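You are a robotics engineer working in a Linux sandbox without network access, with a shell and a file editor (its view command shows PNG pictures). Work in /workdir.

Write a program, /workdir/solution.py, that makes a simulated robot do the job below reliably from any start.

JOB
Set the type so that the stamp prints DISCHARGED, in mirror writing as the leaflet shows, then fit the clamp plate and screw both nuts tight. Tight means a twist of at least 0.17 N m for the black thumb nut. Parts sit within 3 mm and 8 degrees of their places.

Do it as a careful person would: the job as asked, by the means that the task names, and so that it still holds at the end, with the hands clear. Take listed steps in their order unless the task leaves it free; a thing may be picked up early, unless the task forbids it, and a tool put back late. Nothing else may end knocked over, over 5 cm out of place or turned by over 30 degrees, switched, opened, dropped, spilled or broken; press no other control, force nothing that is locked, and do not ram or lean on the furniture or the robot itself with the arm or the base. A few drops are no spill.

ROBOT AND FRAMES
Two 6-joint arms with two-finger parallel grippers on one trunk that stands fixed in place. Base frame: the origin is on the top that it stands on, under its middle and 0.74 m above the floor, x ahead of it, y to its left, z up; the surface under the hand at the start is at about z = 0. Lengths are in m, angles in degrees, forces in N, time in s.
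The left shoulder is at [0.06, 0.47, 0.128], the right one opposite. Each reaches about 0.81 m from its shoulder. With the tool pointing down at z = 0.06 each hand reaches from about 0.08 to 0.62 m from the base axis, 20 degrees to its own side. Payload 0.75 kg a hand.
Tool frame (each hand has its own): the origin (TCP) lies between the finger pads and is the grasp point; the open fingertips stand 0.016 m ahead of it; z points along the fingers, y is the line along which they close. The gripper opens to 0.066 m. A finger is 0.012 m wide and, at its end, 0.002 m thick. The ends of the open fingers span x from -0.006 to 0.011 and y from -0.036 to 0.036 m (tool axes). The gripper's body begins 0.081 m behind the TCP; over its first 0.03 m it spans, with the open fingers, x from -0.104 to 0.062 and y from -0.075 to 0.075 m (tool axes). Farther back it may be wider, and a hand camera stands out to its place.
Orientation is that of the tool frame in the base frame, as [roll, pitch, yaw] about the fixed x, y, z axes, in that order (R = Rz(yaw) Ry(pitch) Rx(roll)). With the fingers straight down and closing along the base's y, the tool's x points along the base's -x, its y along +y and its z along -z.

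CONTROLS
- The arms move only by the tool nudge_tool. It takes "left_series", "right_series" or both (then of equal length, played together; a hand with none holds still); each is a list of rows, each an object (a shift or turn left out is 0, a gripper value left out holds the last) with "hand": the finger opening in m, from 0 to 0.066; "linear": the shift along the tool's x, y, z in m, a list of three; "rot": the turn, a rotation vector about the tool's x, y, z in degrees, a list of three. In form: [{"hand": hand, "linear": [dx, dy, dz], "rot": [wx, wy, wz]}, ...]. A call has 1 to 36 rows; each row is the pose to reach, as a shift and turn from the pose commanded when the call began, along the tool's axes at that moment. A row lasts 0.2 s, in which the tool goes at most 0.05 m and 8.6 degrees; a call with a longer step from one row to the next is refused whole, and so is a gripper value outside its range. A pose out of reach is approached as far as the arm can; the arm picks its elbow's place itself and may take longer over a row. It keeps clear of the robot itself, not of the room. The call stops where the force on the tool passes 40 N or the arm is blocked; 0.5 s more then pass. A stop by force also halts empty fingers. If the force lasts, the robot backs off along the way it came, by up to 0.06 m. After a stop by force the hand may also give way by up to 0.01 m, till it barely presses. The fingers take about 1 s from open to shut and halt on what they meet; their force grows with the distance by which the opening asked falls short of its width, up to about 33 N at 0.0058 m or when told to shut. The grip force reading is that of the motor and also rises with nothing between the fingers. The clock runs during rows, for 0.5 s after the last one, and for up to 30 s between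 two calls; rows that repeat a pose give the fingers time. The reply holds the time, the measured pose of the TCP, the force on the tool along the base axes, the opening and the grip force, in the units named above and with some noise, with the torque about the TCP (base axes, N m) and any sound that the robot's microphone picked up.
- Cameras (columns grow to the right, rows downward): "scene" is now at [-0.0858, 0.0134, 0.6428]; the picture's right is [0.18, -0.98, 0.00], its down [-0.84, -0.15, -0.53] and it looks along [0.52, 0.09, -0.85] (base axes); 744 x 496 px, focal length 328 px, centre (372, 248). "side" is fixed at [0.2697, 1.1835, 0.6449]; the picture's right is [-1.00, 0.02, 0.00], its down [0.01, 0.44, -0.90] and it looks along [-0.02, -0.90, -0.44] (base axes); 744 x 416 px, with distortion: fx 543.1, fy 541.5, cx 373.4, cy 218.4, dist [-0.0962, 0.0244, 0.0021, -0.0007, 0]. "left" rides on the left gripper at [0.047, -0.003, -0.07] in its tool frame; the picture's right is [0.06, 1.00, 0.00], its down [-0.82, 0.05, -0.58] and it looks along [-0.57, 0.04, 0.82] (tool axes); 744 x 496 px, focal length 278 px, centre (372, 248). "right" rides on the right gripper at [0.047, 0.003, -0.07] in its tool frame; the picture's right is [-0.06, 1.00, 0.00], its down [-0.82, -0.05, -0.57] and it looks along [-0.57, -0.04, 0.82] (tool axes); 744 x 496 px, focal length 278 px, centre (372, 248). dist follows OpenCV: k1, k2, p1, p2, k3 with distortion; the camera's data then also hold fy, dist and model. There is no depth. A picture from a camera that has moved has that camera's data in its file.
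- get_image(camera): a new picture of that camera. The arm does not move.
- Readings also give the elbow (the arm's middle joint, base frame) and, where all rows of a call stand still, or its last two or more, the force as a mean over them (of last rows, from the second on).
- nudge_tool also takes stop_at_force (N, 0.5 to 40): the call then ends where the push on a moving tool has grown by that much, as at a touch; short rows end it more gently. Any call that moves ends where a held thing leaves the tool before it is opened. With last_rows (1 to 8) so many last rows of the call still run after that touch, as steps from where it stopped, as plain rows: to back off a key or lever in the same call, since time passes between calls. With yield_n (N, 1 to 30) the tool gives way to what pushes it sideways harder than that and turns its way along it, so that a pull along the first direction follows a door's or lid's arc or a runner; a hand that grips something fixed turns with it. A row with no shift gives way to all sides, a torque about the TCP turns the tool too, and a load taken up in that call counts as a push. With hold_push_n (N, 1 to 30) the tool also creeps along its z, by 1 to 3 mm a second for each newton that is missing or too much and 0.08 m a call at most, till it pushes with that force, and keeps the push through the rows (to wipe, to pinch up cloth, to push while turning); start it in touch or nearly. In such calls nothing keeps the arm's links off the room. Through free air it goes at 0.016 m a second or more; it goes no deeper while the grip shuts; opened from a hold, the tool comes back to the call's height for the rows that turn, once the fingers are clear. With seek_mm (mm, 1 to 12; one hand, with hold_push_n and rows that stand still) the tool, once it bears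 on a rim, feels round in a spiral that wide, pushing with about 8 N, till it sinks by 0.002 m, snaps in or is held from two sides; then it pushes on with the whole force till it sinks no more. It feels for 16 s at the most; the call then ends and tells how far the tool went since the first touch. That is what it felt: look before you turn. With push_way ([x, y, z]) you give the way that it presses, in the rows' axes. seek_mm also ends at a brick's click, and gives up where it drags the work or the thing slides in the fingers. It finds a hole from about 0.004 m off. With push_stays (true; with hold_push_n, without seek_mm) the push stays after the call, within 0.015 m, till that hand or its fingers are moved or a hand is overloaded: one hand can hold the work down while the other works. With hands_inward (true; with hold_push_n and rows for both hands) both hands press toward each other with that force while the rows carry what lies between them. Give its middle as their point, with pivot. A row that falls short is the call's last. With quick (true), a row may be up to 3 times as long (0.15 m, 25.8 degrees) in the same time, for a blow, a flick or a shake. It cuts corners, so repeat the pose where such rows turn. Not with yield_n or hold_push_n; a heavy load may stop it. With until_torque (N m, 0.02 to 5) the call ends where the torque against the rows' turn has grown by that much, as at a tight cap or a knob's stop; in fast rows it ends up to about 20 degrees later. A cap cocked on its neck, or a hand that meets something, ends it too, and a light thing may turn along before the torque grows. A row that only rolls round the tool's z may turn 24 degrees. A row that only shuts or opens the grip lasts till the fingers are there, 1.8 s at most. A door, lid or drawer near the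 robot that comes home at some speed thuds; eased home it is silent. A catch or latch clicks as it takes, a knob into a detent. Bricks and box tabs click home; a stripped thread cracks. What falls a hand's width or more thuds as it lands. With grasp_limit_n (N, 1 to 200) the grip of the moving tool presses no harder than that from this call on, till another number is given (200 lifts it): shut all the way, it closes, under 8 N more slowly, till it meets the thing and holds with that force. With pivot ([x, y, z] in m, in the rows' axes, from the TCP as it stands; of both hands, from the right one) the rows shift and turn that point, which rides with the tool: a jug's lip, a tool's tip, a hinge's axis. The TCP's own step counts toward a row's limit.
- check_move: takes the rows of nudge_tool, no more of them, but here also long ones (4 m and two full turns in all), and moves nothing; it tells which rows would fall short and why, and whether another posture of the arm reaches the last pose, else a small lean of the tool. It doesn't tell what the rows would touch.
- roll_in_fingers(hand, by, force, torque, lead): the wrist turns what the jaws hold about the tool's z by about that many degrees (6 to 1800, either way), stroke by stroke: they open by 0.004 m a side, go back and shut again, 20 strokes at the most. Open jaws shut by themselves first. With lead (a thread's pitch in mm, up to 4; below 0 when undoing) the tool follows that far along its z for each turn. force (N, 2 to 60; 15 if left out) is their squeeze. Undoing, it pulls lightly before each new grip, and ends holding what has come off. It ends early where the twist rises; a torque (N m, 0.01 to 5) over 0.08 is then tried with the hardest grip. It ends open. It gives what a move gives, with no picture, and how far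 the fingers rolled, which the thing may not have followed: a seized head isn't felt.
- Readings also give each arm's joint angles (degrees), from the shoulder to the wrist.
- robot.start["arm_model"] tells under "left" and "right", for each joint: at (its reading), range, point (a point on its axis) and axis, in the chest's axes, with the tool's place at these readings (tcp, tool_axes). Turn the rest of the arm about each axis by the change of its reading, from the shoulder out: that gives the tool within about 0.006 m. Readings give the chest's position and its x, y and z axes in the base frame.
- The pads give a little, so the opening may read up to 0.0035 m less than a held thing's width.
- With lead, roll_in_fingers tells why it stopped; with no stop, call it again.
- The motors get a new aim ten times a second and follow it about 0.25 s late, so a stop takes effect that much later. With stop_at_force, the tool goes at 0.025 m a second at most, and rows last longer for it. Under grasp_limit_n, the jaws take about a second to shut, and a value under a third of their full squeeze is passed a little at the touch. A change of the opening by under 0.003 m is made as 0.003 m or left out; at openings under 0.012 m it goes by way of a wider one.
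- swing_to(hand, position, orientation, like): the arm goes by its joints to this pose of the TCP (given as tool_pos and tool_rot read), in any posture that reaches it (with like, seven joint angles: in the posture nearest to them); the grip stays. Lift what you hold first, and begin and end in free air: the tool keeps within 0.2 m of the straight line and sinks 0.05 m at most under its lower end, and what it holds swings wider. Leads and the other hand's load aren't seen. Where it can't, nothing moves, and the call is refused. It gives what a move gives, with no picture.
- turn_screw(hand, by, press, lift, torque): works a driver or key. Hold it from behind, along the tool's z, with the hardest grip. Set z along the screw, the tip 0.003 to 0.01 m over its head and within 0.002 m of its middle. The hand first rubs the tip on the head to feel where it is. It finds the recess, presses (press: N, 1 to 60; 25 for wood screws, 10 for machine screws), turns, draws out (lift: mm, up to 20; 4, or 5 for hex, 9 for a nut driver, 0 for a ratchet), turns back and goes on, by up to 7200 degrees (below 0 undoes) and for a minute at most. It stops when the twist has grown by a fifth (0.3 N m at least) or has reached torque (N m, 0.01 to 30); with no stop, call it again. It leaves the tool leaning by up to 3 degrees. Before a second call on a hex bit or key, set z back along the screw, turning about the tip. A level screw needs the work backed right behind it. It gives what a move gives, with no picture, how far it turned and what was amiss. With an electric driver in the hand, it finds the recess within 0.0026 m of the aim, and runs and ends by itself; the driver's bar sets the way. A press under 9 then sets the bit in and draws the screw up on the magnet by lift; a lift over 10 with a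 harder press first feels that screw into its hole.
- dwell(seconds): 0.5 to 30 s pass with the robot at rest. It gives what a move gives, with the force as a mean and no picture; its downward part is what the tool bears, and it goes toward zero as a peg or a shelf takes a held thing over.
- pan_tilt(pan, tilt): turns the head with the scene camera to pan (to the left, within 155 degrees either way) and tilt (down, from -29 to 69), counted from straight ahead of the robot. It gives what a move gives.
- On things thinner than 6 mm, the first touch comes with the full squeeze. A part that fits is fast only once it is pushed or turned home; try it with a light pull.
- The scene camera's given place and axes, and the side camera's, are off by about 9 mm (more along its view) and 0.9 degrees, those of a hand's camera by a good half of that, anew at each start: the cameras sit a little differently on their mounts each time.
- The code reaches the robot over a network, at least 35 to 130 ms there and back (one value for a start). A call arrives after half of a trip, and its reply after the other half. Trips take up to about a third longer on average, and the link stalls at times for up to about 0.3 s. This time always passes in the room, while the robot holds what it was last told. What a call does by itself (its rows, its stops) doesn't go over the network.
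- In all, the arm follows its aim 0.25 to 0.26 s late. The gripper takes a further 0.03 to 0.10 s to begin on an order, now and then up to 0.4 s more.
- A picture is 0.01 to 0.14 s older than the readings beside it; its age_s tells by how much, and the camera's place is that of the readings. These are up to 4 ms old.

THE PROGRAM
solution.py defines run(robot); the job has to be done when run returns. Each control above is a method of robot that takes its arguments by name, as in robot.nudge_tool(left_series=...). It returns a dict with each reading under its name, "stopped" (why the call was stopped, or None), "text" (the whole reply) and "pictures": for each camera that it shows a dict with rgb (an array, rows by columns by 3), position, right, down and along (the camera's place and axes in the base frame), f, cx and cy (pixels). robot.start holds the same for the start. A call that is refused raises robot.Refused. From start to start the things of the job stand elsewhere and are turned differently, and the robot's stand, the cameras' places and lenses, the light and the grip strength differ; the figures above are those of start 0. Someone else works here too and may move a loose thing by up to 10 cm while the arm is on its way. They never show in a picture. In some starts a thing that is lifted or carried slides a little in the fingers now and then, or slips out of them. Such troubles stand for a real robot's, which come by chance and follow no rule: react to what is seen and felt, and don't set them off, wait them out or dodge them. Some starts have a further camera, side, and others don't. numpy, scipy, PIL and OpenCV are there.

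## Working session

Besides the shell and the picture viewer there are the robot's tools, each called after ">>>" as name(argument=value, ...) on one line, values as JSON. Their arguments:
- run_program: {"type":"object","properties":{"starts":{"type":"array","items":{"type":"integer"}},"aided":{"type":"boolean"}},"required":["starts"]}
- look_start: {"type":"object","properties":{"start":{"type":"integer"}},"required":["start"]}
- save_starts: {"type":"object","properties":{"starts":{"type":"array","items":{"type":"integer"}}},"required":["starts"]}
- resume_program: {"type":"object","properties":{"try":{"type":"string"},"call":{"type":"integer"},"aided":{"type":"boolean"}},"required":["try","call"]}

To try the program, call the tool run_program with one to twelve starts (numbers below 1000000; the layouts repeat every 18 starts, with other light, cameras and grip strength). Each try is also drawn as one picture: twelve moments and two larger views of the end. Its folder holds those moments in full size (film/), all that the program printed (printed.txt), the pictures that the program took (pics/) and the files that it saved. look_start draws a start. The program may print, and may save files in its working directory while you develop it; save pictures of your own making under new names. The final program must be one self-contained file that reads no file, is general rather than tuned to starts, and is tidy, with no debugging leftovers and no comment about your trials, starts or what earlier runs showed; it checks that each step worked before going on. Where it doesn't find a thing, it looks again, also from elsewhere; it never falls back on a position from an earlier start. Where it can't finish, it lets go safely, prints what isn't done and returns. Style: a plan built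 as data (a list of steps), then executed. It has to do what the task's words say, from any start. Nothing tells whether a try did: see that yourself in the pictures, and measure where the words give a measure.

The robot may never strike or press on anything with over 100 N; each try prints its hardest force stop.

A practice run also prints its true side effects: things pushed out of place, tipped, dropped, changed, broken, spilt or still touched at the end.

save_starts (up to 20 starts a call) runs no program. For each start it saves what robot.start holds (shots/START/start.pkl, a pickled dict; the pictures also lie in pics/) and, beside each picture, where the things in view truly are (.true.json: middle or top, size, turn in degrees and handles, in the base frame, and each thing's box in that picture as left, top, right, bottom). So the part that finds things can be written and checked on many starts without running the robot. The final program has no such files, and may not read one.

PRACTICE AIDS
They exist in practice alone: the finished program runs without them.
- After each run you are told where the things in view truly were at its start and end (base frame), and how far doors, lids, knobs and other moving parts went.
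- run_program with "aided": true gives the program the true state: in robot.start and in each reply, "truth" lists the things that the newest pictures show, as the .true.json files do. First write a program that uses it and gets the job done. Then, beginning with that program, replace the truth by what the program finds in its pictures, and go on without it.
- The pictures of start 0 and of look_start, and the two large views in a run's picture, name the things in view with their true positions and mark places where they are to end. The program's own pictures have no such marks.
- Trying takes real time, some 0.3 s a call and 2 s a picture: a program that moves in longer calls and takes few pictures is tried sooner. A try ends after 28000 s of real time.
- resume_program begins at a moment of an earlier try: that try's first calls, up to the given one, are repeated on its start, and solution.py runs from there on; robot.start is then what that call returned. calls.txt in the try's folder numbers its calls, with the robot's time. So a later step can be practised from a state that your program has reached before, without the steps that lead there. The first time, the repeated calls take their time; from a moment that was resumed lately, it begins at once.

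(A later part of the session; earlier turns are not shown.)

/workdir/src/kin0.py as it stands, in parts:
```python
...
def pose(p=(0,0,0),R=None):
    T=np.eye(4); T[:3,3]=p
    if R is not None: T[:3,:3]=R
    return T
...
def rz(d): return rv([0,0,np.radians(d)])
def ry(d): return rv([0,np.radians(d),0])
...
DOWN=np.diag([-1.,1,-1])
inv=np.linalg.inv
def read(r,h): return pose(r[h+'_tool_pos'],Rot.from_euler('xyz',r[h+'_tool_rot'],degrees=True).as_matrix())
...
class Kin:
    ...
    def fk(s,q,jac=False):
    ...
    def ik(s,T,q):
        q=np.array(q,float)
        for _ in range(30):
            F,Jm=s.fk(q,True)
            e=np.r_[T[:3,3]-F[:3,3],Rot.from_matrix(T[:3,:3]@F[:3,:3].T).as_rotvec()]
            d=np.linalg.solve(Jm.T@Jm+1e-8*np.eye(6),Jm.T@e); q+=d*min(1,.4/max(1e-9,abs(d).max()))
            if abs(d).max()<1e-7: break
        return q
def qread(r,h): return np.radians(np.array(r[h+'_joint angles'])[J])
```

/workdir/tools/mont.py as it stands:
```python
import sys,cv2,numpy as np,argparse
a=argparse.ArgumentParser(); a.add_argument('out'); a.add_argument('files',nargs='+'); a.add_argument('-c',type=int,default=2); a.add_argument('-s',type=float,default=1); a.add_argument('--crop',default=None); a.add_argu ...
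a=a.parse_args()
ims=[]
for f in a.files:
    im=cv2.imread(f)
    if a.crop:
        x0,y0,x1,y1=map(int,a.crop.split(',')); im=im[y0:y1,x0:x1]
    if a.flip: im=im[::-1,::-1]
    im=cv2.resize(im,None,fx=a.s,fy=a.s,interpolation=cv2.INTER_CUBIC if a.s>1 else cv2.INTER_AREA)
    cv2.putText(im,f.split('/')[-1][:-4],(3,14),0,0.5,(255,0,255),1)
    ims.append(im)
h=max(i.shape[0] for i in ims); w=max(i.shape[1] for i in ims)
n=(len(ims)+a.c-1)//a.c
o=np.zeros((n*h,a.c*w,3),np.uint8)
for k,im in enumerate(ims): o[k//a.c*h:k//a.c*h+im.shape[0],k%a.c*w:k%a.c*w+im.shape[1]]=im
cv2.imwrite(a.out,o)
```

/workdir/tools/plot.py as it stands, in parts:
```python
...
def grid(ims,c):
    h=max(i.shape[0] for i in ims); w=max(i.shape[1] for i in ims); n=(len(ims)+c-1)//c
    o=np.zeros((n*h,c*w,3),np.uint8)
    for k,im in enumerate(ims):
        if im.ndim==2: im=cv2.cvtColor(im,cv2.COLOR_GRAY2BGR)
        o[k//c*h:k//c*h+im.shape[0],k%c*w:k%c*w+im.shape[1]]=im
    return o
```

```bash
cd /workdir; cat runs/004_start0/printed.txt
```

```text
tiny [ 2.4  1.2 -4.8] [-0.35  0.63 -0.11  0.1   0.28  0.15]
tiny [ 2.4  1.2 -4.8] [-0.35  0.63 -0.1   0.1   0.27  0.15]
tiny [ 2.4  1.2 -4.8] [-0.35  0.63 -0.11  0.1   0.28  0.15]
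tiny [ 2.4  1.2 -4.8] [-0.35  0.63 -0.1   0.1   0.27  0.15]
tiny [ 2.4  1.2 -4.8] [-0.35  0.63 -0.11  0.1   0.28  0.15]
tiny [ 2.4  1.2 -4.8] [-0.35  0.63 -0.1   0.1   0.27  0.15]
tiny [ 2.4  1.2 -4.8] [-0.35  0.63 -0.11  0.1   0.28  0.15]
tiny [ 2.4  1.2 -4.8] [-0.35  0.63 -0.1   0.1   0.27  0.15]
down fast [ 2.8  1.4 -7.1] [-0.39  0.7   0.21  0.06 -0.02  0.11]
down fast [ 2.5  1.1 -7.6] [-0.31  0.71  0.29 -0.03 -0.15  0.2 ]
down fast [ 2.5  0.8 -7.8] [-0.31  0.7   0.35  0.01 -0.29  0.19]
down fast [ 1.5  1.8 -9.4] [-0.24  0.66  0.73 -0.02 -0.31  0.17]
down fast [ 2.1  0.6 -5.6] [-0.26  0.7  -0.07  0.01  0.13  0.15]
down fast [ 2.   1.2 -7.6] [-0.28  0.75  0.23  0.02  0.    0.12]
down fast [ 2.1  0.8 -6.1] [-0.25  0.73 -0.03 -0.03  0.15  0.15]
down fast [ 1.8  1.6 -9.1] [-0.26  0.73  0.56 -0.02 -0.21  0.14]
down slow [ 2.   0.5 -6.5] [-0.24  0.72  0.08  0.01 -0.03  0.16]
down slow [ 2.   1.2 -7.3] [-0.28  0.75  0.18  0.02  0.06  0.12]
down slow [ 2.1  0.9 -7.1] [-0.25  0.72  0.19 -0.03 -0.05  0.15]
down slow [ 2.1  0.9 -7.5] [-0.25  0.72  0.27 -0.03 -0.13  0.15]
down slow [ 2.   0.6 -6.5] [-0.25  0.69  0.11  0.01 -0.04  0.16]
down slow [ 2.   0.8 -7.7] [-0.24  0.73  0.28 -0.03 -0.16  0.16]
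down slow [ 1.8  1.5 -8.4] [-0.26  0.75  0.39 -0.02 -0.06  0.15]
down slow [ 2.2  0.6 -7.1] [-0.27  0.71  0.19  0.01 -0.15  0.13]
updown slow [ 2.2  0.6 -7.6] [-0.25  0.79  0.16 -0.03 -0.1   0.15]
updown slow [ 1.4 -0.2 -6.2] [-0.14  0.81 -0.14  0.01  0.09  0.16]
updown slow [ 1.4  0.4 -8.4] [-0.19  0.8   0.31  0.06 -0.21  0.11]
updown slow [ 1.4  0.5 -7.7] [-0.18  0.85  0.09  0.02  0.05  0.12]
updown slow [ 1.6  0.  -7.2] [-0.18  0.79  0.09  0.01 -0.12  0.13]
updown slow [ 1.1  0.6 -8.5] [-0.15  0.8   0.32  0.02 -0.14  0.15]
updown slow [ 1.   0.9 -8.9] [-0.14  0.8   0.39 -0.02 -0.12  0.16]
updown slow [ 1.4  0.4 -7.5] [-0.19  0.79  0.14  0.06 -0.04  0.11]
dither [ -0.4  -0.2 -13.7] [ 0.09  1.28  0.54 -0.08 -0.33 -0.01]
dither [ -1.    2.2 -16.3] [ 0.04  1.35  0.93 -0.07 -0.04  0.15]
dither [ -0.7   1.9 -14.5] [-0.03  1.2   0.83  0.04 -0.06 -0.01]
dither [ -0.6   2.3 -13.1] [-0.    1.16  0.64 -0.1   0.23 -0.09]
dither [  0.8   1.6 -12.1] [-0.15  1.09  0.54 -0.03 -0.02 -0.14]
dither [ -0.1  -0.1 -12.5] [ 0.01  1.31  0.26  0.   -0.04 -0.18]
dither [ -0.3   1.6 -12.8] [-0.03  1.18  0.53 -0.02  0.13 -0.02]
dither [ -0.5   0.8 -11.3] [0.01 1.07 0.42 0.01 0.03 0.12]
joint ramp [ -4.    1.9 -21.9] [ 0.39  1.9   1.12 -0.09  0.08  0.42]
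joint ramp [ -3.3   1.7 -22.1] [ 0.32  2.01  0.98 -0.09  0.11  0.45]
joint ramp [ -4.1   0.9 -21.5] [ 0.44  2.1   0.71 -0.09  0.29  0.47]
joint ramp [ -3.6   0.2 -20.4] [ 0.42  2.03  0.61 -0.08  0.15  0.14]
joint ramp [ -3.1   1.5 -21.3] [0.2  1.97 0.88 0.15 0.14 0.13]
joint ramp [ -4.3   1.4 -22.1] [ 0.42  2.09  0.85 -0.03  0.29  0.55]
joint ramp [ -4.1   1.8 -21.7] [0.31 1.9  1.09 0.13 0.1  0.44]
joint ramp [ -3.    1.6 -19.9] [ 0.26  1.88  0.76 -0.02  0.27  0.29]
```

```bash
cd /workdir; P=runs/002_start0/pics; python3 - <<'E'
import cv2,sys; sys.path.insert(0,'tools')
from plot import grid
P='runs/002_start0/pics/'
def c(n,x0,y0,w,h,s):
    return cv2.resize(cv2.imread(P+n+'_left.png')[y0:y0+h,x0:x0+w],None,fx=s,fy=s,interpolation=cv2.INTER_CUBIC)
cv2.imwrite('v/a.png',grid([c('019',0,60,200,130,4),c('019',500,110,200,130,4),c('014',300,0,200,130,4),c('010',290,10,200,130,4),c('041',325,135,100,87,6),c('014',160,110,100,87,6)],2))
E
```

```text
(no output)
```

View /workdir/v/a.png

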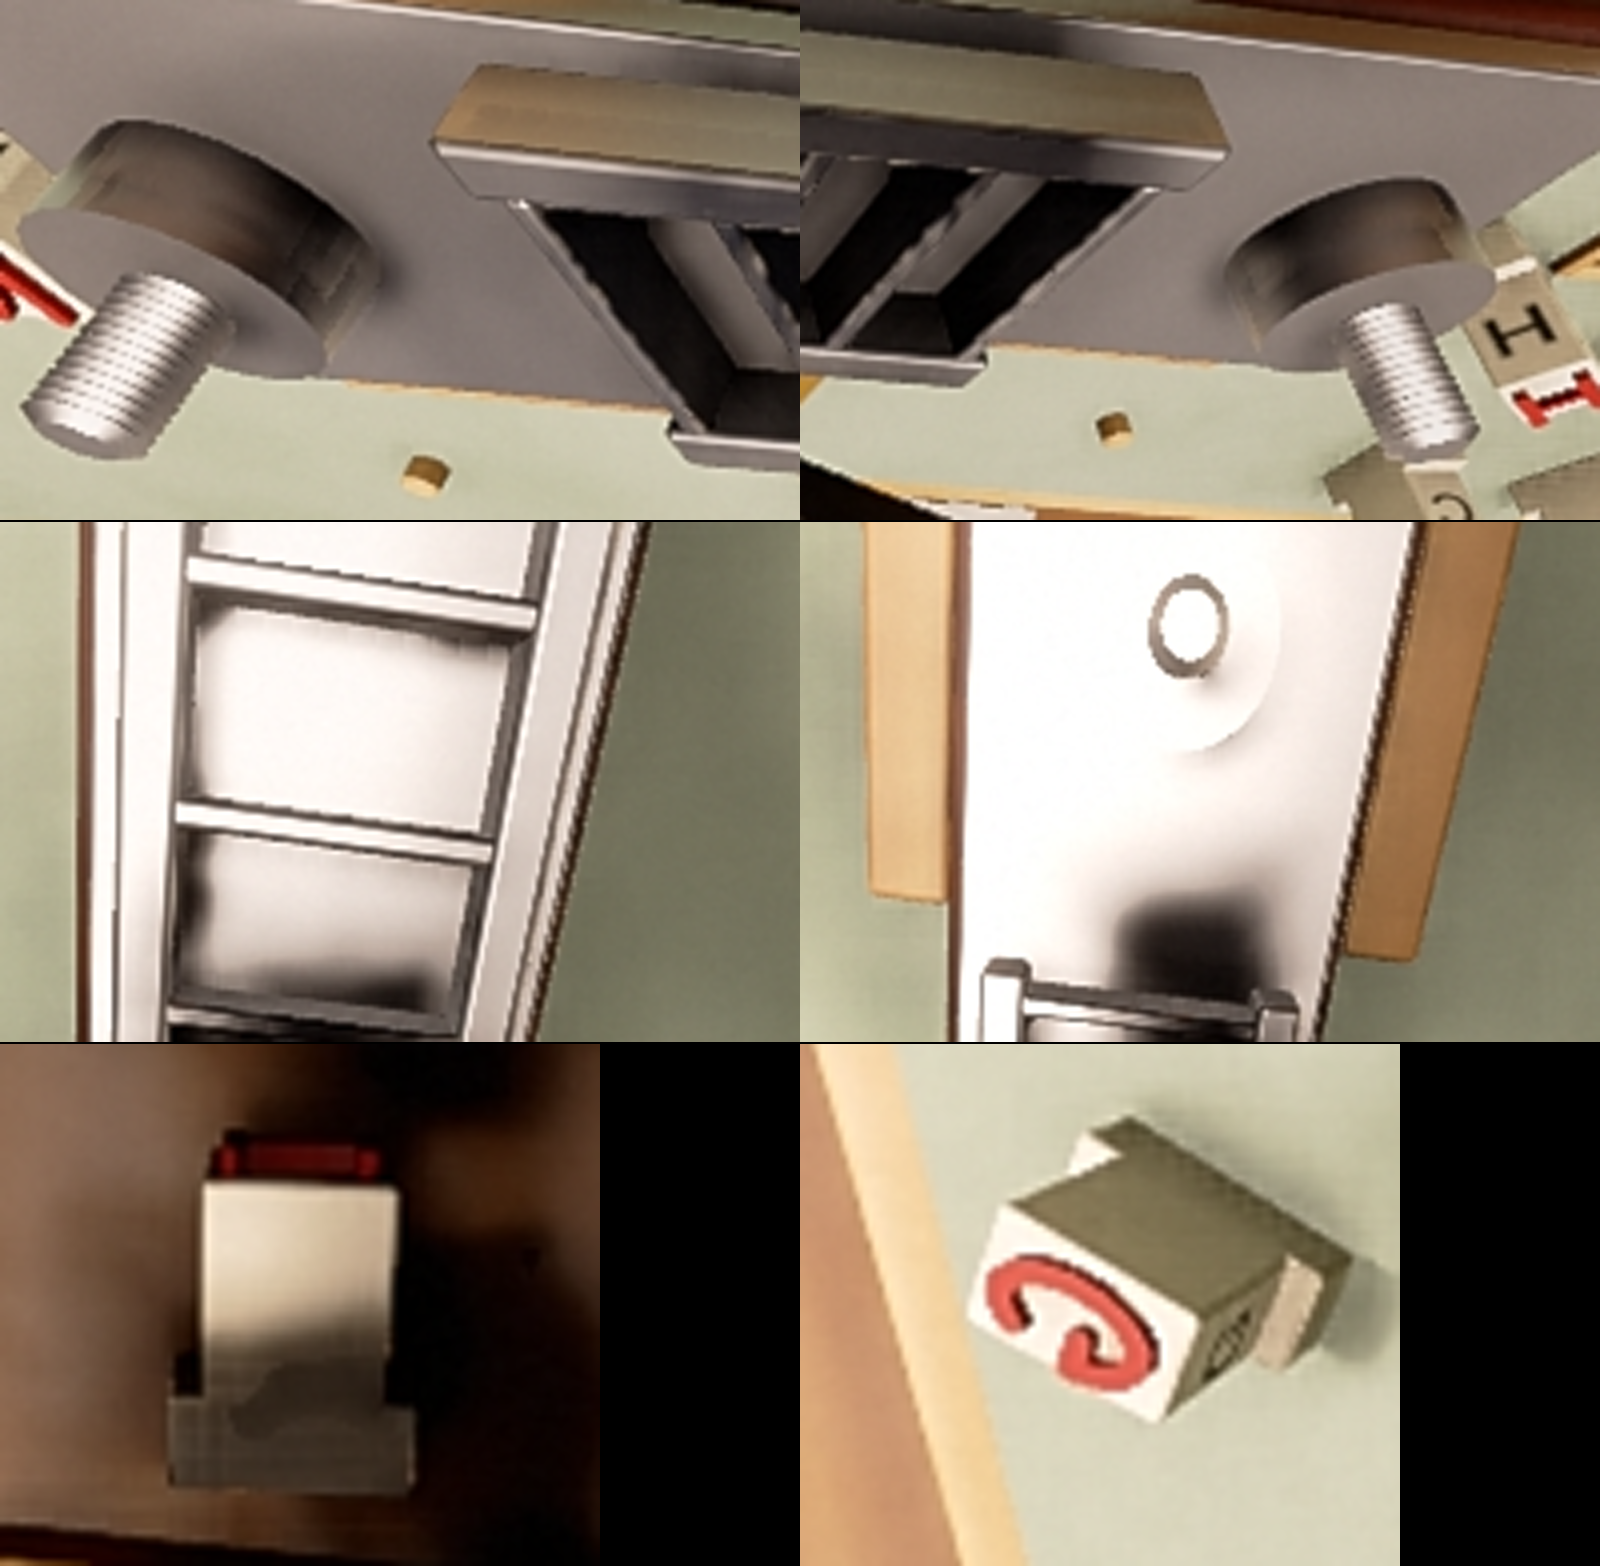

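```bash
cd /workdir; cat > src/arm0.py <<'E'
from kin0 import *
import pickle
class Arm:
    def __init__(s,robot,h,log):
        s.robot=robot; s.h=h; s.K=Kin(robot.start,h); s.log=log
        s.r=robot.start; s.upd(robot.start)
        T=read(robot.start,h); T[2,3]+=0.02
        s.upd(robot.swing_to(hand=h,position=list(T[:3,3]),orientation=list(Rot.from_matrix(T[:3,:3]).as_euler('xyz',degrees=True))))
        s.cmd=T; s.qc=s.K.ik(T,s.q); s.open=0.066
    def upd(s,r):
        s.r=r; s.T=read(r,s.h); s.q=s.K.ik(s.T,qread(r,s.h))
    def band(s,q):
        T=s.K.fk(q); reach=np.hypot(*(T[:2,3]-s.K.pt[0][:2]))
        return np.radians([0,2.3*reach-.1,.55,0,0,0]),np.radians([.3,.1+1.4*reach,.5,.18,.2,.38])
    def play(s,qs,hand=None,**kw):
        for i in range(0,len(qs),36):
            rows=[]
            for q in qs[i:i+36]:
                N=s.K.fk(q); D=inv(s.cmd)@N
                rows.append({'linear':list(D[:3,3]),'rot':list(np.degrees(Rot.from_matrix(D[:3,:3]).as_rotvec()))})
                if hand is not None: rows[-1]['hand']=hand
            q0=s.q
            r=s.robot.nudge_tool(**{s.h+'_series':rows},**kw); s.cmd=N; s.qc=q; s.upd(r)
            s.log.append(dict(kind='move',h=s.h,q0=q0,qc=q,q=s.q,t=r['t'],stopped=r['stopped'],qj=qread(r,s.h)))
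            if r['stopped']: print('STOP',r['stopped'])
        return r
    def solve(s,T):
        p=T[:3,3]-s.K.pt[0]; az=np.arctan2(p[1],p[0])*s.K.ax[0][2]
        q=s.K.ik(T,[az,.3,1.4,0,1.3,0])
        q[5]=(q[5]+np.pi)%(2*np.pi)-np.pi
        return q
    def goto(s,T,hand=None,step=0.03):
        q=s.solve(T); q[5]=np.clip(q[5],-3.0,3.0)
        c,w=s.band(q); qc=q-c+np.sign(q-s.q)*w*(abs(q-s.q)>0.002)
        n=1
        while True:
            qs=[s.qc+(qc-s.qc)*(i/n) for i in range(n+1)]; Ts=[s.K.fk(x) for x in qs]
            if all(np.linalg.norm(a[:3,3]-b[:3,3])<step and Rot.from_matrix(a[:3,:3].T@b[:3,:3]).magnitude()<0.14 for a,b in zip(Ts,Ts[1:])): break
            n+=1+n//8
        qs=qs[1:]
        if hand is not None and hand!=s.open: qs+=[qs[-1]]*max(0,6-len(qs)); s.open=hand
        return s.play(qs,hand)
    def look(s,tag=''):
        r=s.robot.get_image(camera=s.h); s.upd(r)
        s.log.append(dict(kind='pic',h=s.h,tag=tag,pic=r['pictures'][s.h],T=s.T,q=s.q,qc=s.qc,w=r[s.h+'_gripper_width'],truth=r.get('truth')))
E
cat > solution.py <<'E'
import sys; sys.path.insert(0,'/workdir/src')
from arm0 import *
def run(robot):
    log=[]; rng=np.random.default_rng(0)
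    th=robot.start['truth']
    H=np.array([t for t in th if t['name']=='brass clamp plate'][0]['centre'])*[1,1,0]-[.11,0,0]
    log.append(dict(kind='start',H=H,start={k:v for k,v in robot.start.items()}))
    A={h:Arm(robot,h,log) for h in ('left','right')}
    try:
      for h,sg in (('left',1),('right',-1)):
        A[h].goto(pose([.27,.36*sg,.27],rz(0)@DOWN))
      r=robot.get_image(camera='scene'); log.append(dict(kind='scene',pic=r['pictures']['scene'],truth=r['truth'])); th=r['truth']
      for h,sg in (('left',1),('right',-1)):
        a=A[h]
        def view(p,yaw,pitch=0,hand=None,tag=''):
            a.goto(pose(H+p,rz(yaw)@DOWN@ry(pitch)),hand); a.look(tag)
        for p,yaw,pitch in [([.0,.24*sg,.22],-90*sg,0),([.0,.12*sg,.22],-90*sg,0),([0.0,.1*sg,.18],-90*sg,15),([0.0,.22*sg,.16],0,0),([0.08,.25*sg,.14],0,0),([-0.02,.3*sg,.14],0,0),([-0.02,.3*sg,.14],90*sg,0),([0.02,.22*sg,.14],150*sg,0),([0.03,.0,.17],0,0),([-0.03,.0,.17],0,0),([0,0,.17],90,0)]:
            view(np.array(p),yaw,pitch,tag='survey')
        for y in (-.06,0,.06):
            view(np.array([0,y,.135]),-90,hand=.017,tag='holder'); view(np.array([0,y,.118]),-90,tag='holder')
        view(np.array([0,.095*sg,.135]),-90*sg,hand=.026,tag='stud'); view(np.array([0,.095*sg,.135]),0,tag='stud')
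        view(np.array([0,.15*sg,.15]),0,hand=.034,tag='survey')
        n=0
        for t in th:
            c=np.array(t['centre'])-H
            if ('slug' in t['name'] or 'nut' in t['name']) and c[1]*sg>0.16 and np.hypot(t['centre'][0]-.06,abs(t['centre'][1])-.47)>0.2:
                yaw=t['yaw']
                j=a.solve(pose(H+[c[0],c[1],.1],rz(yaw)@DOWN))
                if abs(j[5])>2.6: yaw+=180
                view(np.array([c[0],c[1],.11]),yaw,tag='high '+t['name']); view(np.array([c[0],c[1],.072]),yaw,tag='low '+t['name'])
                a.goto(pose(H+[c[0],c[1],.12],rz(yaw)@DOWN))
        a.goto(pose([.27,.36*sg,.27],rz(0)@DOWN),hand=0.0); a.look('shut')
    finally:
      pickle.dump(log,open('log.pkl','wb'))
E
```

```text
(no output)
```

>>> run_program(starts=[0,10,11,4], aided=true)

```text
start 0: the program crashed; ended at 10 s after 7 calls; force stops 0; side effects: none; picture: runs/005_start0/film.png
truly, at the start (base frame, m): letter d slug middle [0.355, -0.239, 0.025], turned 127.0 degrees; letter i slug middle [0.2, 0.381, 0.006], turned -85.0 degrees; letter s slug middle [0.183, -0.283, 0.025], turned -138.0 degrees; letter c slug middle [0.404, 0.284, 0.025], turned 98.0 degrees; letter h slug middle [0.345, 0.239, 0.025], turned 152.0 degrees; letter a slug middle [0.279, -0.251, 0.025], turned -109.0 degrees; letter r slug middle [0.404, 0.333, 0.025], turned -109.0 degrees; letter g slug middle [0.205, 0.008, 0.025], turned 62.0 degrees; letter e slug middle [0.352, 0.288, 0.025], turned -56.0 degrees; letter d slug middle [0.415, -0.291, 0.025], turned 41.0 degrees; brass clamp plate middle [0.395, 0.025, 0.021], turned -90.0 degrees; black thumb nut middle [0.292, 0.167, 0.016], turned -3.0 degrees; black thumb nut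 middle [0.247, -0.114, 0.016], turned -168.0 degrees; stamp holder middle [0.285, 0.025, 0.053], turned -90.0 degrees; letter n slug middle [0.33, -0.155, 0.025], turned -90.0 degrees; stamp board middle [0.305, 0.025, 0.032], turned -90.0 degrees
truly, at the end (base frame, m): letter d slug middle [0.355, -0.239, 0.025], turned 127.0 degrees; letter i slug middle [0.2, 0.381, 0.006], turned -85.0 degrees; letter s slug middle [0.183, -0.283, 0.025], turned -138.0 degrees; letter c slug middle [0.404, 0.284, 0.025], turned 98.0 degrees; letter h slug middle [0.345, 0.239, 0.025], turned 152.0 degrees; letter a slug middle [0.279, -0.251, 0.025], turned -109.0 degrees; letter r slug middle [0.404, 0.333, 0.025], turned -109.0 degrees; letter g slug middle [0.205, 0.008, 0.025], turned 62.0 degrees; letter e slug middle [0.352, 0.288, 0.025], turned -56.0 degrees; letter d slug middle [0.415, -0.291, 0.025], turned 41.0 degrees; brass clamp plate middle [0.395, 0.025, 0.021], turned -90.0 degrees; black thumb nut middle [0.292, 0.167, 0.016], turned -3.0 degrees; black thumb nut middle [0.247, -0.114, 0.016], turned -168.0 degrees; letter t slug middle [0.23, 0.205, 0.025], turned -90.0 degrees; stamp holder middle [0.285, 0.025, 0.053], turned -90.0 degrees; stamp board middle [0.305, 0.025, 0.032], turned -90.0 degrees
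Traceback (most recent call last):
  File "solution.py", line 18, in run
    view(np.array(p),yaw,pitch,tag='survey')
    ~~~~^^^^^^^^^^^^^^^^^^^^^^^^^^^^^^^^^^^^
  File "solution.py", line 16, in view
    a.goto(pose(H+p,rz(yaw)@DOWN@ry(pitch)),hand); a.look(tag)
                                                   ~~~~~~^^^^^
  File "/workdir/src/arm0.py", line 44, in look
    r=s.robot.get_image(camera=s.h); s.upd(r)
                                     ~~~~~^^^
  File "/workdir/src/arm0.py", line 11, in upd
    s.r=r; s.T=read(r,s.h); s.q=s.K.ik(s.T,qread(r,s.h))
               ~~~~^^^^^^^
  File "/workdir/src/kin0.py", line 13, in read
    def read(r,h): return pose(r[h+'_tool_pos'],Rot.from_euler('xyz',r[h+'_tool_rot'],degrees=True).as_matrix())
                               ~^^^^^^^^^^^^^^^
KeyError: 'left_tool_pos'

start 10: the program crashed; ended at 10 s after 7 calls; force stops 0; side effects: none; picture: runs/005_start10/film.png
truly, at the start (base frame, m): letter d slug middle [0.313, -0.232, 0.025], turned -56.0 degrees; letter i slug middle [0.268, 0.249, 0.025], turned 0.0 degrees; letter s slug middle [0.248, -0.291, 0.025], turned 111.0 degrees; letter c slug middle [0.185, 0.284, 0.025], turned -58.0 degrees; letter h slug middle [0.123, 0.058, 0.025], turned -78.0 degrees; letter a slug middle [0.32, -0.339, 0.006], turned -128.0 degrees; letter r slug middle [0.165, 0.247, 0.025], turned -116.0 degrees; letter g slug middle [0.135, -0.087, 0.025], turned 26.0 degrees; letter e slug middle [0.298, 0.333, 0.025], turned 9.0 degrees; letter d slug middle [0.336, -0.272, 0.025], turned -4.0 degrees; brass clamp plate middle [0.295, 0.025, 0.021], turned -90.0 degrees; black thumb nut middle [0.238, 0.087, 0.016], turned -167.0 degrees;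 black thumb nut middle [0.274, -0.138, 0.016], turned -124.0 degrees; stamp leaflet middle [0.447, 0.009, 0.133], turned -90.0 degrees; letter n slug middle [0.23, -0.155, 0.025], turned -90.0 degrees; stamp holder middle [0.185, 0.025, 0.053], turned -90.0 degrees
truly, at the end (base frame, m): letter d slug middle [0.313, -0.232, 0.025], turned -56.0 degrees; letter i slug middle [0.268, 0.249, 0.025], turned 0.0 degrees; letter s slug middle [0.248, -0.291, 0.025], turned 111.0 degrees; letter c slug middle [0.185, 0.284, 0.025], turned -58.0 degrees; letter h slug middle [0.123, 0.058, 0.025], turned -78.0 degrees; letter a slug middle [0.32, -0.339, 0.006], turned -128.0 degrees; letter r slug middle [0.165, 0.247, 0.025], turned -116.0 degrees; letter g slug middle [0.135, -0.087, 0.025], turned 26.0 degrees; letter e slug middle [0.298, 0.333, 0.025], turned 9.0 degrees; letter d slug middle [0.336, -0.272, 0.025], turned -4.0 degrees; brass clamp plate middle [0.295, 0.025, 0.021], turned -90.0 degrees; black thumb nut middle [0.238, 0.087, 0.016], turned -167.0 degrees; black thumb nut middle [0.274, -0.138, 0.016], turned -124.0 degrees; letter t slug middle [0.13, 0.205, 0.025], turned -90.0 degrees; stamp holder middle [0.185, 0.025, 0.053], turned -90.0 degrees; stamp board middle [0.205, 0.025, 0.032], turned -90.0 degrees
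Traceback (most recent call last):
  File "solution.py", line 18, in run
    view(np.array(p),yaw,pitch,tag='survey')
    ~~~~^^^^^^^^^^^^^^^^^^^^^^^^^^^^^^^^^^^^
  File "solution.py", line 16, in view
    a.goto(pose(H+p,rz(yaw)@DOWN@ry(pitch)),hand); a.look(tag)
                                                   ~~~~~~^^^^^
  File "/workdir/src/arm0.py", line 44, in look
    r=s.robot.get_image(camera=s.h); s.upd(r)
                                     ~~~~~^^^
  File "/workdir/src/arm0.py", line 11, in upd
    s.r=r; s.T=read(r,s.h); s.q=s.K.ik(s.T,qread(r,s.h))
               ~~~~^^^^^^^
  File "/workdir/src/kin0.py", line 13, in read
    def read(r,h): return pose(r[h+'_tool_pos'],Rot.from_euler('xyz',r[h+'_tool_rot'],degrees=True).as_matrix())
                               ~^^^^^^^^^^^^^^^
KeyError: 'left_tool_pos'

start 11: the program crashed; ended at 9 s after 7 calls; force stops 0; side effects: none; picture: runs/005_start11/film.png
truly, at the start (base frame, m): letter d slug middle [0.281, -0.38, 0.006], turned -107.0 degrees; letter i slug middle [0.278, 0.262, 0.025], turned -151.0 degrees; letter s slug middle [0.162, -0.269, 0.025], turned 59.0 degrees; letter c slug middle [0.183, 0.221, 0.025], turned -153.0 degrees; letter h slug middle [0.168, 0.153, 0.025], turned -112.0 degrees; letter a slug middle [0.285, -0.297, 0.025], turned 107.0 degrees; letter r slug middle [0.123, 0.295, 0.025], turned -54.0 degrees; letter g slug middle [0.139, -0.138, 0.025], turned 169.0 degrees; letter e slug middle [0.174, 0.322, 0.006], turned 142.0 degrees; letter d slug middle [0.189, -0.341, 0.025], turned -167.0 degrees; brass clamp plate middle [0.295, -0.025, 0.021], turned -90.0 degrees; black thumb nut middle [0.26, 0.186, 0.016], turned 115.0 degrees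; black thumb nut middle [0.11, -0.094, 0.016], turned 174.0 degrees; letter n slug middle [0.23, -0.205, 0.025], turned -90.0 degrees; stamp leaflet middle [0.445, -0.025, 0.133], turned -90.0 degrees; stamp holder middle [0.185, -0.025, 0.053], turned -90.0 degrees
truly, at the end (base frame, m): letter d slug middle [0.281, -0.38, 0.006], turned -107.0 degrees; letter i slug middle [0.278, 0.262, 0.025], turned -151.0 degrees; letter s slug middle [0.162, -0.269, 0.025], turned 59.0 degrees; letter c slug middle [0.183, 0.221, 0.025], turned -153.0 degrees; letter h slug middle [0.168, 0.153, 0.025], turned -112.0 degrees; letter a slug middle [0.285, -0.297, 0.025], turned 107.0 degrees; letter r slug middle [0.123, 0.295, 0.025], turned -54.0 degrees; letter g slug middle [0.139, -0.138, 0.025], turned 169.0 degrees; letter e slug middle [0.174, 0.322, 0.006], turned 142.0 degrees; letter d slug middle [0.189, -0.341, 0.025], turned -167.0 degrees; brass clamp plate middle [0.295, -0.025, 0.021], turned -90.0 degrees; black thumb nut middle [0.26, 0.186, 0.016], turned 115.0 degrees; black thumb nut middle [0.11, -0.094, 0.016], turned 174.0 degrees; letter t slug middle [0.13, 0.155, 0.025], turned -90.0 degrees; stamp holder middle [0.185, -0.025, 0.053], turned -90.0 degrees; letter n slug middle [0.23, -0.205, 0.025], turned -90.0 degrees
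Traceback (most recent call last):
  File "solution.py", line 18, in run
    view(np.array(p),yaw,pitch,tag='survey')
    ~~~~^^^^^^^^^^^^^^^^^^^^^^^^^^^^^^^^^^^^
  File "solution.py", line 16, in view
    a.goto(pose(H+p,rz(yaw)@DOWN@ry(pitch)),hand); a.look(tag)
                                                   ~~~~~~^^^^^
  File "/workdir/src/arm0.py", line 44, in look
    r=s.robot.get_image(camera=s.h); s.upd(r)
                                     ~~~~~^^^
  File "/workdir/src/arm0.py", line 11, in upd
    s.r=r; s.T=read(r,s.h); s.q=s.K.ik(s.T,qread(r,s.h))
               ~~~~^^^^^^^
  File "/workdir/src/kin0.py", line 13, in read
    def read(r,h): return pose(r[h+'_tool_pos'],Rot.from_euler('xyz',r[h+'_tool_rot'],degrees=True).as_matrix())
                               ~^^^^^^^^^^^^^^^
KeyError: 'left_tool_pos'

start 4: the program crashed; ended at 10 s after 7 calls; force stops 0; side effects: none; picture: runs/005_start4/film.png
truly, at the start (base frame, m): letter d slug middle [0.432, -0.203, 0.025], turned -160.0 degrees; letter i slug middle [0.459, 0.329, 0.025], turned 18.0 degrees; letter s slug middle [0.436, -0.29, 0.01], turned -173.0 degrees; letter c slug middle [0.251, 0.403, 0.025], turned 135.0 degrees; letter h slug middle [0.449, 0.209, 0.025], turned 116.0 degrees; letter a slug middle [0.408, -0.148, 0.025], turned -80.0 degrees; letter r slug middle [0.524, 0.349, 0.006], turned -84.0 degrees; letter g slug middle [0.42, -0.074, 0.025], turned 52.0 degrees; letter e slug middle [0.337, 0.347, 0.025], turned 147.0 degrees; letter d slug middle [0.198, -0.288, 0.006], turned 96.0 degrees; brass clamp plate middle [0.445, 0.075, 0.021], turned -90.0 degrees; black thumb nut middle [0.39, -0.003, 0.016], turned -96.0 degrees; black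 thumb nut middle [0.337, -0.108, 0.016], turned -112.0 degrees; stamp holder middle [0.335, 0.075, 0.053], turned -90.0 degrees; letter t slug middle [0.28, 0.255, 0.025], turned -90.0 degrees; letter n slug middle [0.38, -0.105, 0.025], turned -90.0 degrees
truly, at the end (base frame, m): letter d slug middle [0.432, -0.203, 0.025], turned -160.0 degrees; letter i slug middle [0.459, 0.329, 0.025], turned 18.0 degrees; letter s slug middle [0.436, -0.29, 0.01], turned -173.0 degrees; letter c slug middle [0.251, 0.403, 0.025], turned 135.0 degrees; letter h slug middle [0.449, 0.209, 0.025], turned 116.0 degrees; letter a slug middle [0.408, -0.148, 0.025], turned -80.0 degrees; letter r slug middle [0.524, 0.349, 0.006], turned -84.0 degrees; letter g slug middle [0.42, -0.074, 0.025], turned 52.0 degrees; letter e slug middle [0.337, 0.347, 0.025], turned 147.0 degrees; letter d slug middle [0.198, -0.288, 0.006], turned 96.0 degrees; brass clamp plate middle [0.445, 0.075, 0.021], turned -90.0 degrees; black thumb nut middle [0.39, -0.003, 0.016], turned -96.0 degrees; black thumb nut middle [0.337, -0.108, 0.016], turned -112.0 degrees; letter t slug middle [0.28, 0.255, 0.025], turned -90.0 degrees; stamp holder middle [0.335, 0.075, 0.053], turned -90.0 degrees; stamp board middle [0.355, 0.075, 0.032], turned -90.0 degrees
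Traceback (most recent call last):
  File "solution.py", line 18, in run
    view(np.array(p),yaw,pitch,tag='survey')
    ~~~~^^^^^^^^^^^^^^^^^^^^^^^^^^^^^^^^^^^^
  File "solution.py", line 16, in view
    a.goto(pose(H+p,rz(yaw)@DOWN@ry(pitch)),hand); a.look(tag)
                                                   ~~~~~~^^^^^
  File "/workdir/src/arm0.py", line 44, in look
    r=s.robot.get_image(camera=s.h); s.upd(r)
                                     ~~~~~^^^
  File "/workdir/src/arm0.py", line 11, in upd
    s.r=r; s.T=read(r,s.h); s.q=s.K.ik(s.T,qread(r,s.h))
               ~~~~^^^^^^^
  File "/workdir/src/kin0.py", line 13, in read
    def read(r,h): return pose(r[h+'_tool_pos'],Rot.from_euler('xyz',r[h+'_tool_rot'],degrees=True).as_matrix())
                               ~^^^^^^^^^^^^^^^
KeyError: 'left_tool_pos'
```

```bash
cd /workdir; sed -i 's/r=s.robot.get_image(camera=s.h); s.upd(r)/r=s.robot.get_image(camera=s.h)/; s/w=r\[s.h+/w=s.r[s.h+/' src/arm0.py
```

```text
(no output)
```

>>> run_program(starts=[10], aided=true)

```text
start 10: the program ran to its end; ended at 171 s after 146 calls; force stops 0; side effects: none; picture: runs/006_start10/film.png
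truly, at the start (base frame, m): letter d slug middle [0.313, -0.232, 0.025], turned -56.0 degrees; letter i slug middle [0.268, 0.249, 0.025], turned 0.0 degrees; letter s slug middle [0.248, -0.291, 0.025], turned 111.0 degrees; letter c slug middle [0.185, 0.284, 0.025], turned -58.0 degrees; letter h slug middle [0.123, 0.058, 0.025], turned -78.0 degrees; letter a slug middle [0.32, -0.339, 0.006], turned -128.0 degrees; letter r slug middle [0.165, 0.247, 0.025], turned -116.0 degrees; letter g slug middle [0.135, -0.087, 0.025], turned 26.0 degrees; letter e slug middle [0.298, 0.333, 0.025], turned 9.0 degrees; letter d slug middle [0.336, -0.272, 0.025], turned -4.0 degrees; brass clamp plate middle [0.295, 0.025, 0.021], turned -90.0 degrees; black thumb nut middle [0.238, 0.087, 0.016], turned -167.0 degrees; black thumb nut middle [0.274, -0.138, 0.016], turned -124.0 degrees; stamp leaflet middle [0.447, 0.009, 0.133], turned -90.0 degrees; letter n slug middle [0.23, -0.155, 0.025], turned -90.0 degrees; stamp holder middle [0.185, 0.025, 0.053], turned -90.0 degrees
truly, at the end (base frame, m): letter d slug middle [0.313, -0.232, 0.025], turned -56.0 degrees; letter i slug middle [0.268, 0.249, 0.025], turned 0.0 degrees; letter s slug middle [0.248, -0.291, 0.025], turned 111.0 degrees; letter c slug middle [0.185, 0.284, 0.025], turned -58.0 degrees; letter h slug middle [0.123, 0.058, 0.025], turned -78.0 degrees; letter a slug middle [0.32, -0.339, 0.006], turned -128.0 degrees; letter r slug middle [0.165, 0.247, 0.025], turned -116.0 degrees; letter g slug middle [0.135, -0.087, 0.025], turned 26.0 degrees; letter e slug middle [0.298, 0.333, 0.025], turned 9.0 degrees; letter d slug middle [0.336, -0.272, 0.025], turned -4.0 degrees; brass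 clamp plate middle [0.295, 0.025, 0.021], turned -90.0 degrees; black thumb nut middle [0.238, 0.087, 0.016], turned -167.0 degrees; black thumb nut middle [0.274, -0.138, 0.016], turned -124.0 degrees; letter t slug middle [0.13, 0.205, 0.025], turned -90.0 degrees; letter n slug middle [0.23, -0.155, 0.025], turned -90.0 degrees; stamp holder middle [0.185, 0.025, 0.053], turned -90.0 degrees
```

>>> run_program(starts=[0,11,4], aided=true)

```text
start 0: the program ran to its end; ended at 169 s after 141 calls; force stops 0; side effects: none; picture: runs/007_start0/film.png
truly, at the start (base frame, m): letter d slug middle [0.355, -0.239, 0.025], turned 127.0 degrees; letter i slug middle [0.2, 0.381, 0.006], turned -85.0 degrees; letter s slug middle [0.183, -0.283, 0.025], turned -138.0 degrees; letter c slug middle [0.404, 0.284, 0.025], turned 98.0 degrees; letter h slug middle [0.345, 0.239, 0.025], turned 152.0 degrees; letter a slug middle [0.279, -0.251, 0.025], turned -109.0 degrees; letter r slug middle [0.404, 0.333, 0.025], turned -109.0 degrees; letter g slug middle [0.205, 0.008, 0.025], turned 62.0 degrees; letter e slug middle [0.352, 0.288, 0.025], turned -56.0 degrees; letter d slug middle [0.415, -0.291, 0.025], turned 41.0 degrees; brass clamp plate middle [0.395, 0.025, 0.021], turned -90.0 degrees; black thumb nut middle [0.292, 0.167, 0.016], turned -3.0 degrees; black thumb nut middle [0.247, -0.114, 0.016], turned -168.0 degrees; stamp holder middle [0.285, 0.025, 0.053], turned -90.0 degrees; letter n slug middle [0.33, -0.155, 0.025], turned -90.0 degrees; stamp board middle [0.305, 0.025, 0.032], turned -90.0 degrees
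truly, at the end (base frame, m): letter d slug middle [0.355, -0.239, 0.025], turned 127.0 degrees; letter i slug middle [0.2, 0.381, 0.006], turned -85.0 degrees; letter s slug middle [0.183, -0.283, 0.025], turned -138.0 degrees; letter c slug middle [0.404, 0.284, 0.025], turned 98.0 degrees; letter h slug middle [0.345, 0.239, 0.025], turned 152.0 degrees; letter a slug middle [0.279, -0.251, 0.025], turned -109.0 degrees; letter r slug middle [0.404, 0.333, 0.025], turned -109.0 degrees; letter g slug middle [0.205, 0.008, 0.025], turned 62.0 degrees; letter e slug middle [0.352, 0.288, 0.025], turned -56.0 degrees; letter d slug middle [0.415, -0.291, 0.025], turned 41.0 degrees; brass clamp plate middle [0.395, 0.025, 0.021], turned -90.0 degrees; black thumb nut middle [0.292, 0.167, 0.016], turned -3.0 degrees; black thumb nut middle [0.247, -0.114, 0.016], turned -168.0 degrees; letter t slug middle [0.23, 0.205, 0.025], turned -90.0 degrees; letter n slug middle [0.33, -0.155, 0.025], turned -90.0 degrees; stamp holder middle [0.285, 0.025, 0.053], turned -90.0 degrees

start 11: the program ran to its end; ended at 174 s after 136 calls; force stops 0; side effects: none; picture: runs/007_start11/film.png
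truly, at the start (base frame, m): letter d slug middle [0.281, -0.38, 0.006], turned -107.0 degrees; letter i slug middle [0.278, 0.262, 0.025], turned -151.0 degrees; letter s slug middle [0.162, -0.269, 0.025], turned 59.0 degrees; letter c slug middle [0.183, 0.221, 0.025], turned -153.0 degrees; letter h slug middle [0.168, 0.153, 0.025], turned -112.0 degrees; letter a slug middle [0.285, -0.297, 0.025], turned 107.0 degrees; letter r slug middle [0.123, 0.295, 0.025], turned -54.0 degrees; letter g slug middle [0.139, -0.138, 0.025], turned 169.0 degrees; letter e slug middle [0.174, 0.322, 0.006], turned 142.0 degrees; letter d slug middle [0.189, -0.341, 0.025], turned -167.0 degrees; brass clamp plate middle [0.295, -0.025, 0.021], turned -90.0 degrees; black thumb nut middle [0.26, 0.186, 0.016], turned 115.0 degrees; black thumb nut middle [0.11, -0.094, 0.016], turned 174.0 degrees; letter n slug middle [0.23, -0.205, 0.025], turned -90.0 degrees; stamp leaflet middle [0.445, -0.025, 0.133], turned -90.0 degrees; stamp holder middle [0.185, -0.025, 0.053], turned -90.0 degrees
truly, at the end (base frame, m): letter d slug middle [0.281, -0.38, 0.006], turned -107.0 degrees; letter i slug middle [0.278, 0.262, 0.025], turned -151.0 degrees; letter s slug middle [0.162, -0.269, 0.025], turned 59.0 degrees; letter c slug middle [0.183, 0.221, 0.025], turned -153.0 degrees; letter h slug middle [0.168, 0.153, 0.025], turned -112.0 degrees; letter a slug middle [0.285, -0.297, 0.025], turned 107.0 degrees; letter r slug middle [0.123, 0.295, 0.025], turned -54.0 degrees; letter g slug middle [0.139, -0.138, 0.025], turned 169.0 degrees; letter e slug middle [0.174, 0.322, 0.006], turned 142.0 degrees; letter d slug middle [0.189, -0.341, 0.025], turned -167.0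 degrees; brass clamp plate middle [0.295, -0.025, 0.021], turned -90.0 degrees; black thumb nut middle [0.26, 0.186, 0.016], turned 115.0 degrees; black thumb nut middle [0.11, -0.094, 0.016], turned 174.0 degrees; letter n slug middle [0.23, -0.205, 0.025], turned -90.0 degrees; letter t slug middle [0.13, 0.155, 0.025], turned -90.0 degrees; stamp holder middle [0.185, -0.025, 0.053], turned -90.0 degrees

start 4: the program ran to its end; ended at 180 s after 146 calls; force stops 0; side effects: none; picture: runs/007_start4/film.png
truly, at the start (base frame, m): letter d slug middle [0.432, -0.203, 0.025], turned -160.0 degrees; letter i slug middle [0.459, 0.329, 0.025], turned 18.0 degrees; letter s slug middle [0.436, -0.29, 0.01], turned -173.0 degrees; letter c slug middle [0.251, 0.403, 0.025], turned 135.0 degrees; letter h slug middle [0.449, 0.209, 0.025], turned 116.0 degrees; letter a slug middle [0.408, -0.148, 0.025], turned -80.0 degrees; letter r slug middle [0.524, 0.349, 0.006], turned -84.0 degrees; letter g slug middle [0.42, -0.074, 0.025], turned 52.0 degrees; letter e slug middle [0.337, 0.347, 0.025], turned 147.0 degrees; letter d slug middle [0.198, -0.288, 0.006], turned 96.0 degrees; brass clamp plate middle [0.445, 0.075, 0.021], turned -90.0 degrees; black thumb nut middle [0.39, -0.003, 0.016], turned -96.0 degrees; black thumb nut middle [0.337, -0.108, 0.016], turned -112.0 degrees; stamp holder middle [0.335, 0.075, 0.053], turned -90.0 degrees; letter t slug middle [0.28, 0.255, 0.025], turned -90.0 degrees; letter n slug middle [0.38, -0.105, 0.025], turned -90.0 degrees
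truly, at the end (base frame, m): letter d slug middle [0.432, -0.203, 0.025], turned -160.0 degrees; letter i slug middle [0.459, 0.329, 0.025], turned 18.0 degrees; letter s slug middle [0.436, -0.29, 0.01], turned -173.0 degrees; letter c slug middle [0.251, 0.403, 0.025], turned 135.0 degrees; letter h slug middle [0.449, 0.209, 0.025], turned 116.0 degrees; letter a slug middle [0.408, -0.148, 0.025], turned -80.0 degrees; letter r slug middle [0.524, 0.349, 0.006], turned -84.0 degrees; letter g slug middle [0.42, -0.074, 0.025], turned 52.0 degrees; letter e slug middle [0.337, 0.347, 0.025], turned 147.0 degrees; letter d slug middle [0.198, -0.288, 0.006], turned 96.0 degrees; brass clamp plate middle [0.445, 0.075, 0.021], turned -90.0 degrees; black thumb nut middle [0.39, -0.003, 0.016], turned -96.0 degrees; black thumb nut middle [0.337, -0.108, 0.016], turned -112.0 degrees; letter t slug middle [0.28, 0.255, 0.025], turned -90.0 degrees; stamp holder middle [0.335, 0.075, 0.053], turned -90.0 degrees; letter n slug middle [0.38, -0.105, 0.025], turned -90.0 degrees
```

```bash
cd /workdir
python3 - <<'E'
import pickle,cv2,sys; sys.path.insert(0,'tools')
from plot import grid
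L=[l for l in pickle.load(open('runs/006_start10/log.pkl','rb')) if l['kind']=='pic']
print(len(L))
ims=[]
for i in [0,1,2,3,5,6,8,9,10,11,12,14,16,17,18,21,23,25,27,30]:
    im=cv2.resize(L[i]['pic']['rgb'][...,::-1],None,fx=.5,fy=.5,interpolation=cv2.INTER_AREA); cv2.putText(im,f"{i} {L[i]['h']} {L[i]['tag']}",(3,240),0,.5,(255,0,255)); ims.append(im)
cv2.imwrite('v/a.png',grid(ims,4))
E
```

```text
64
```

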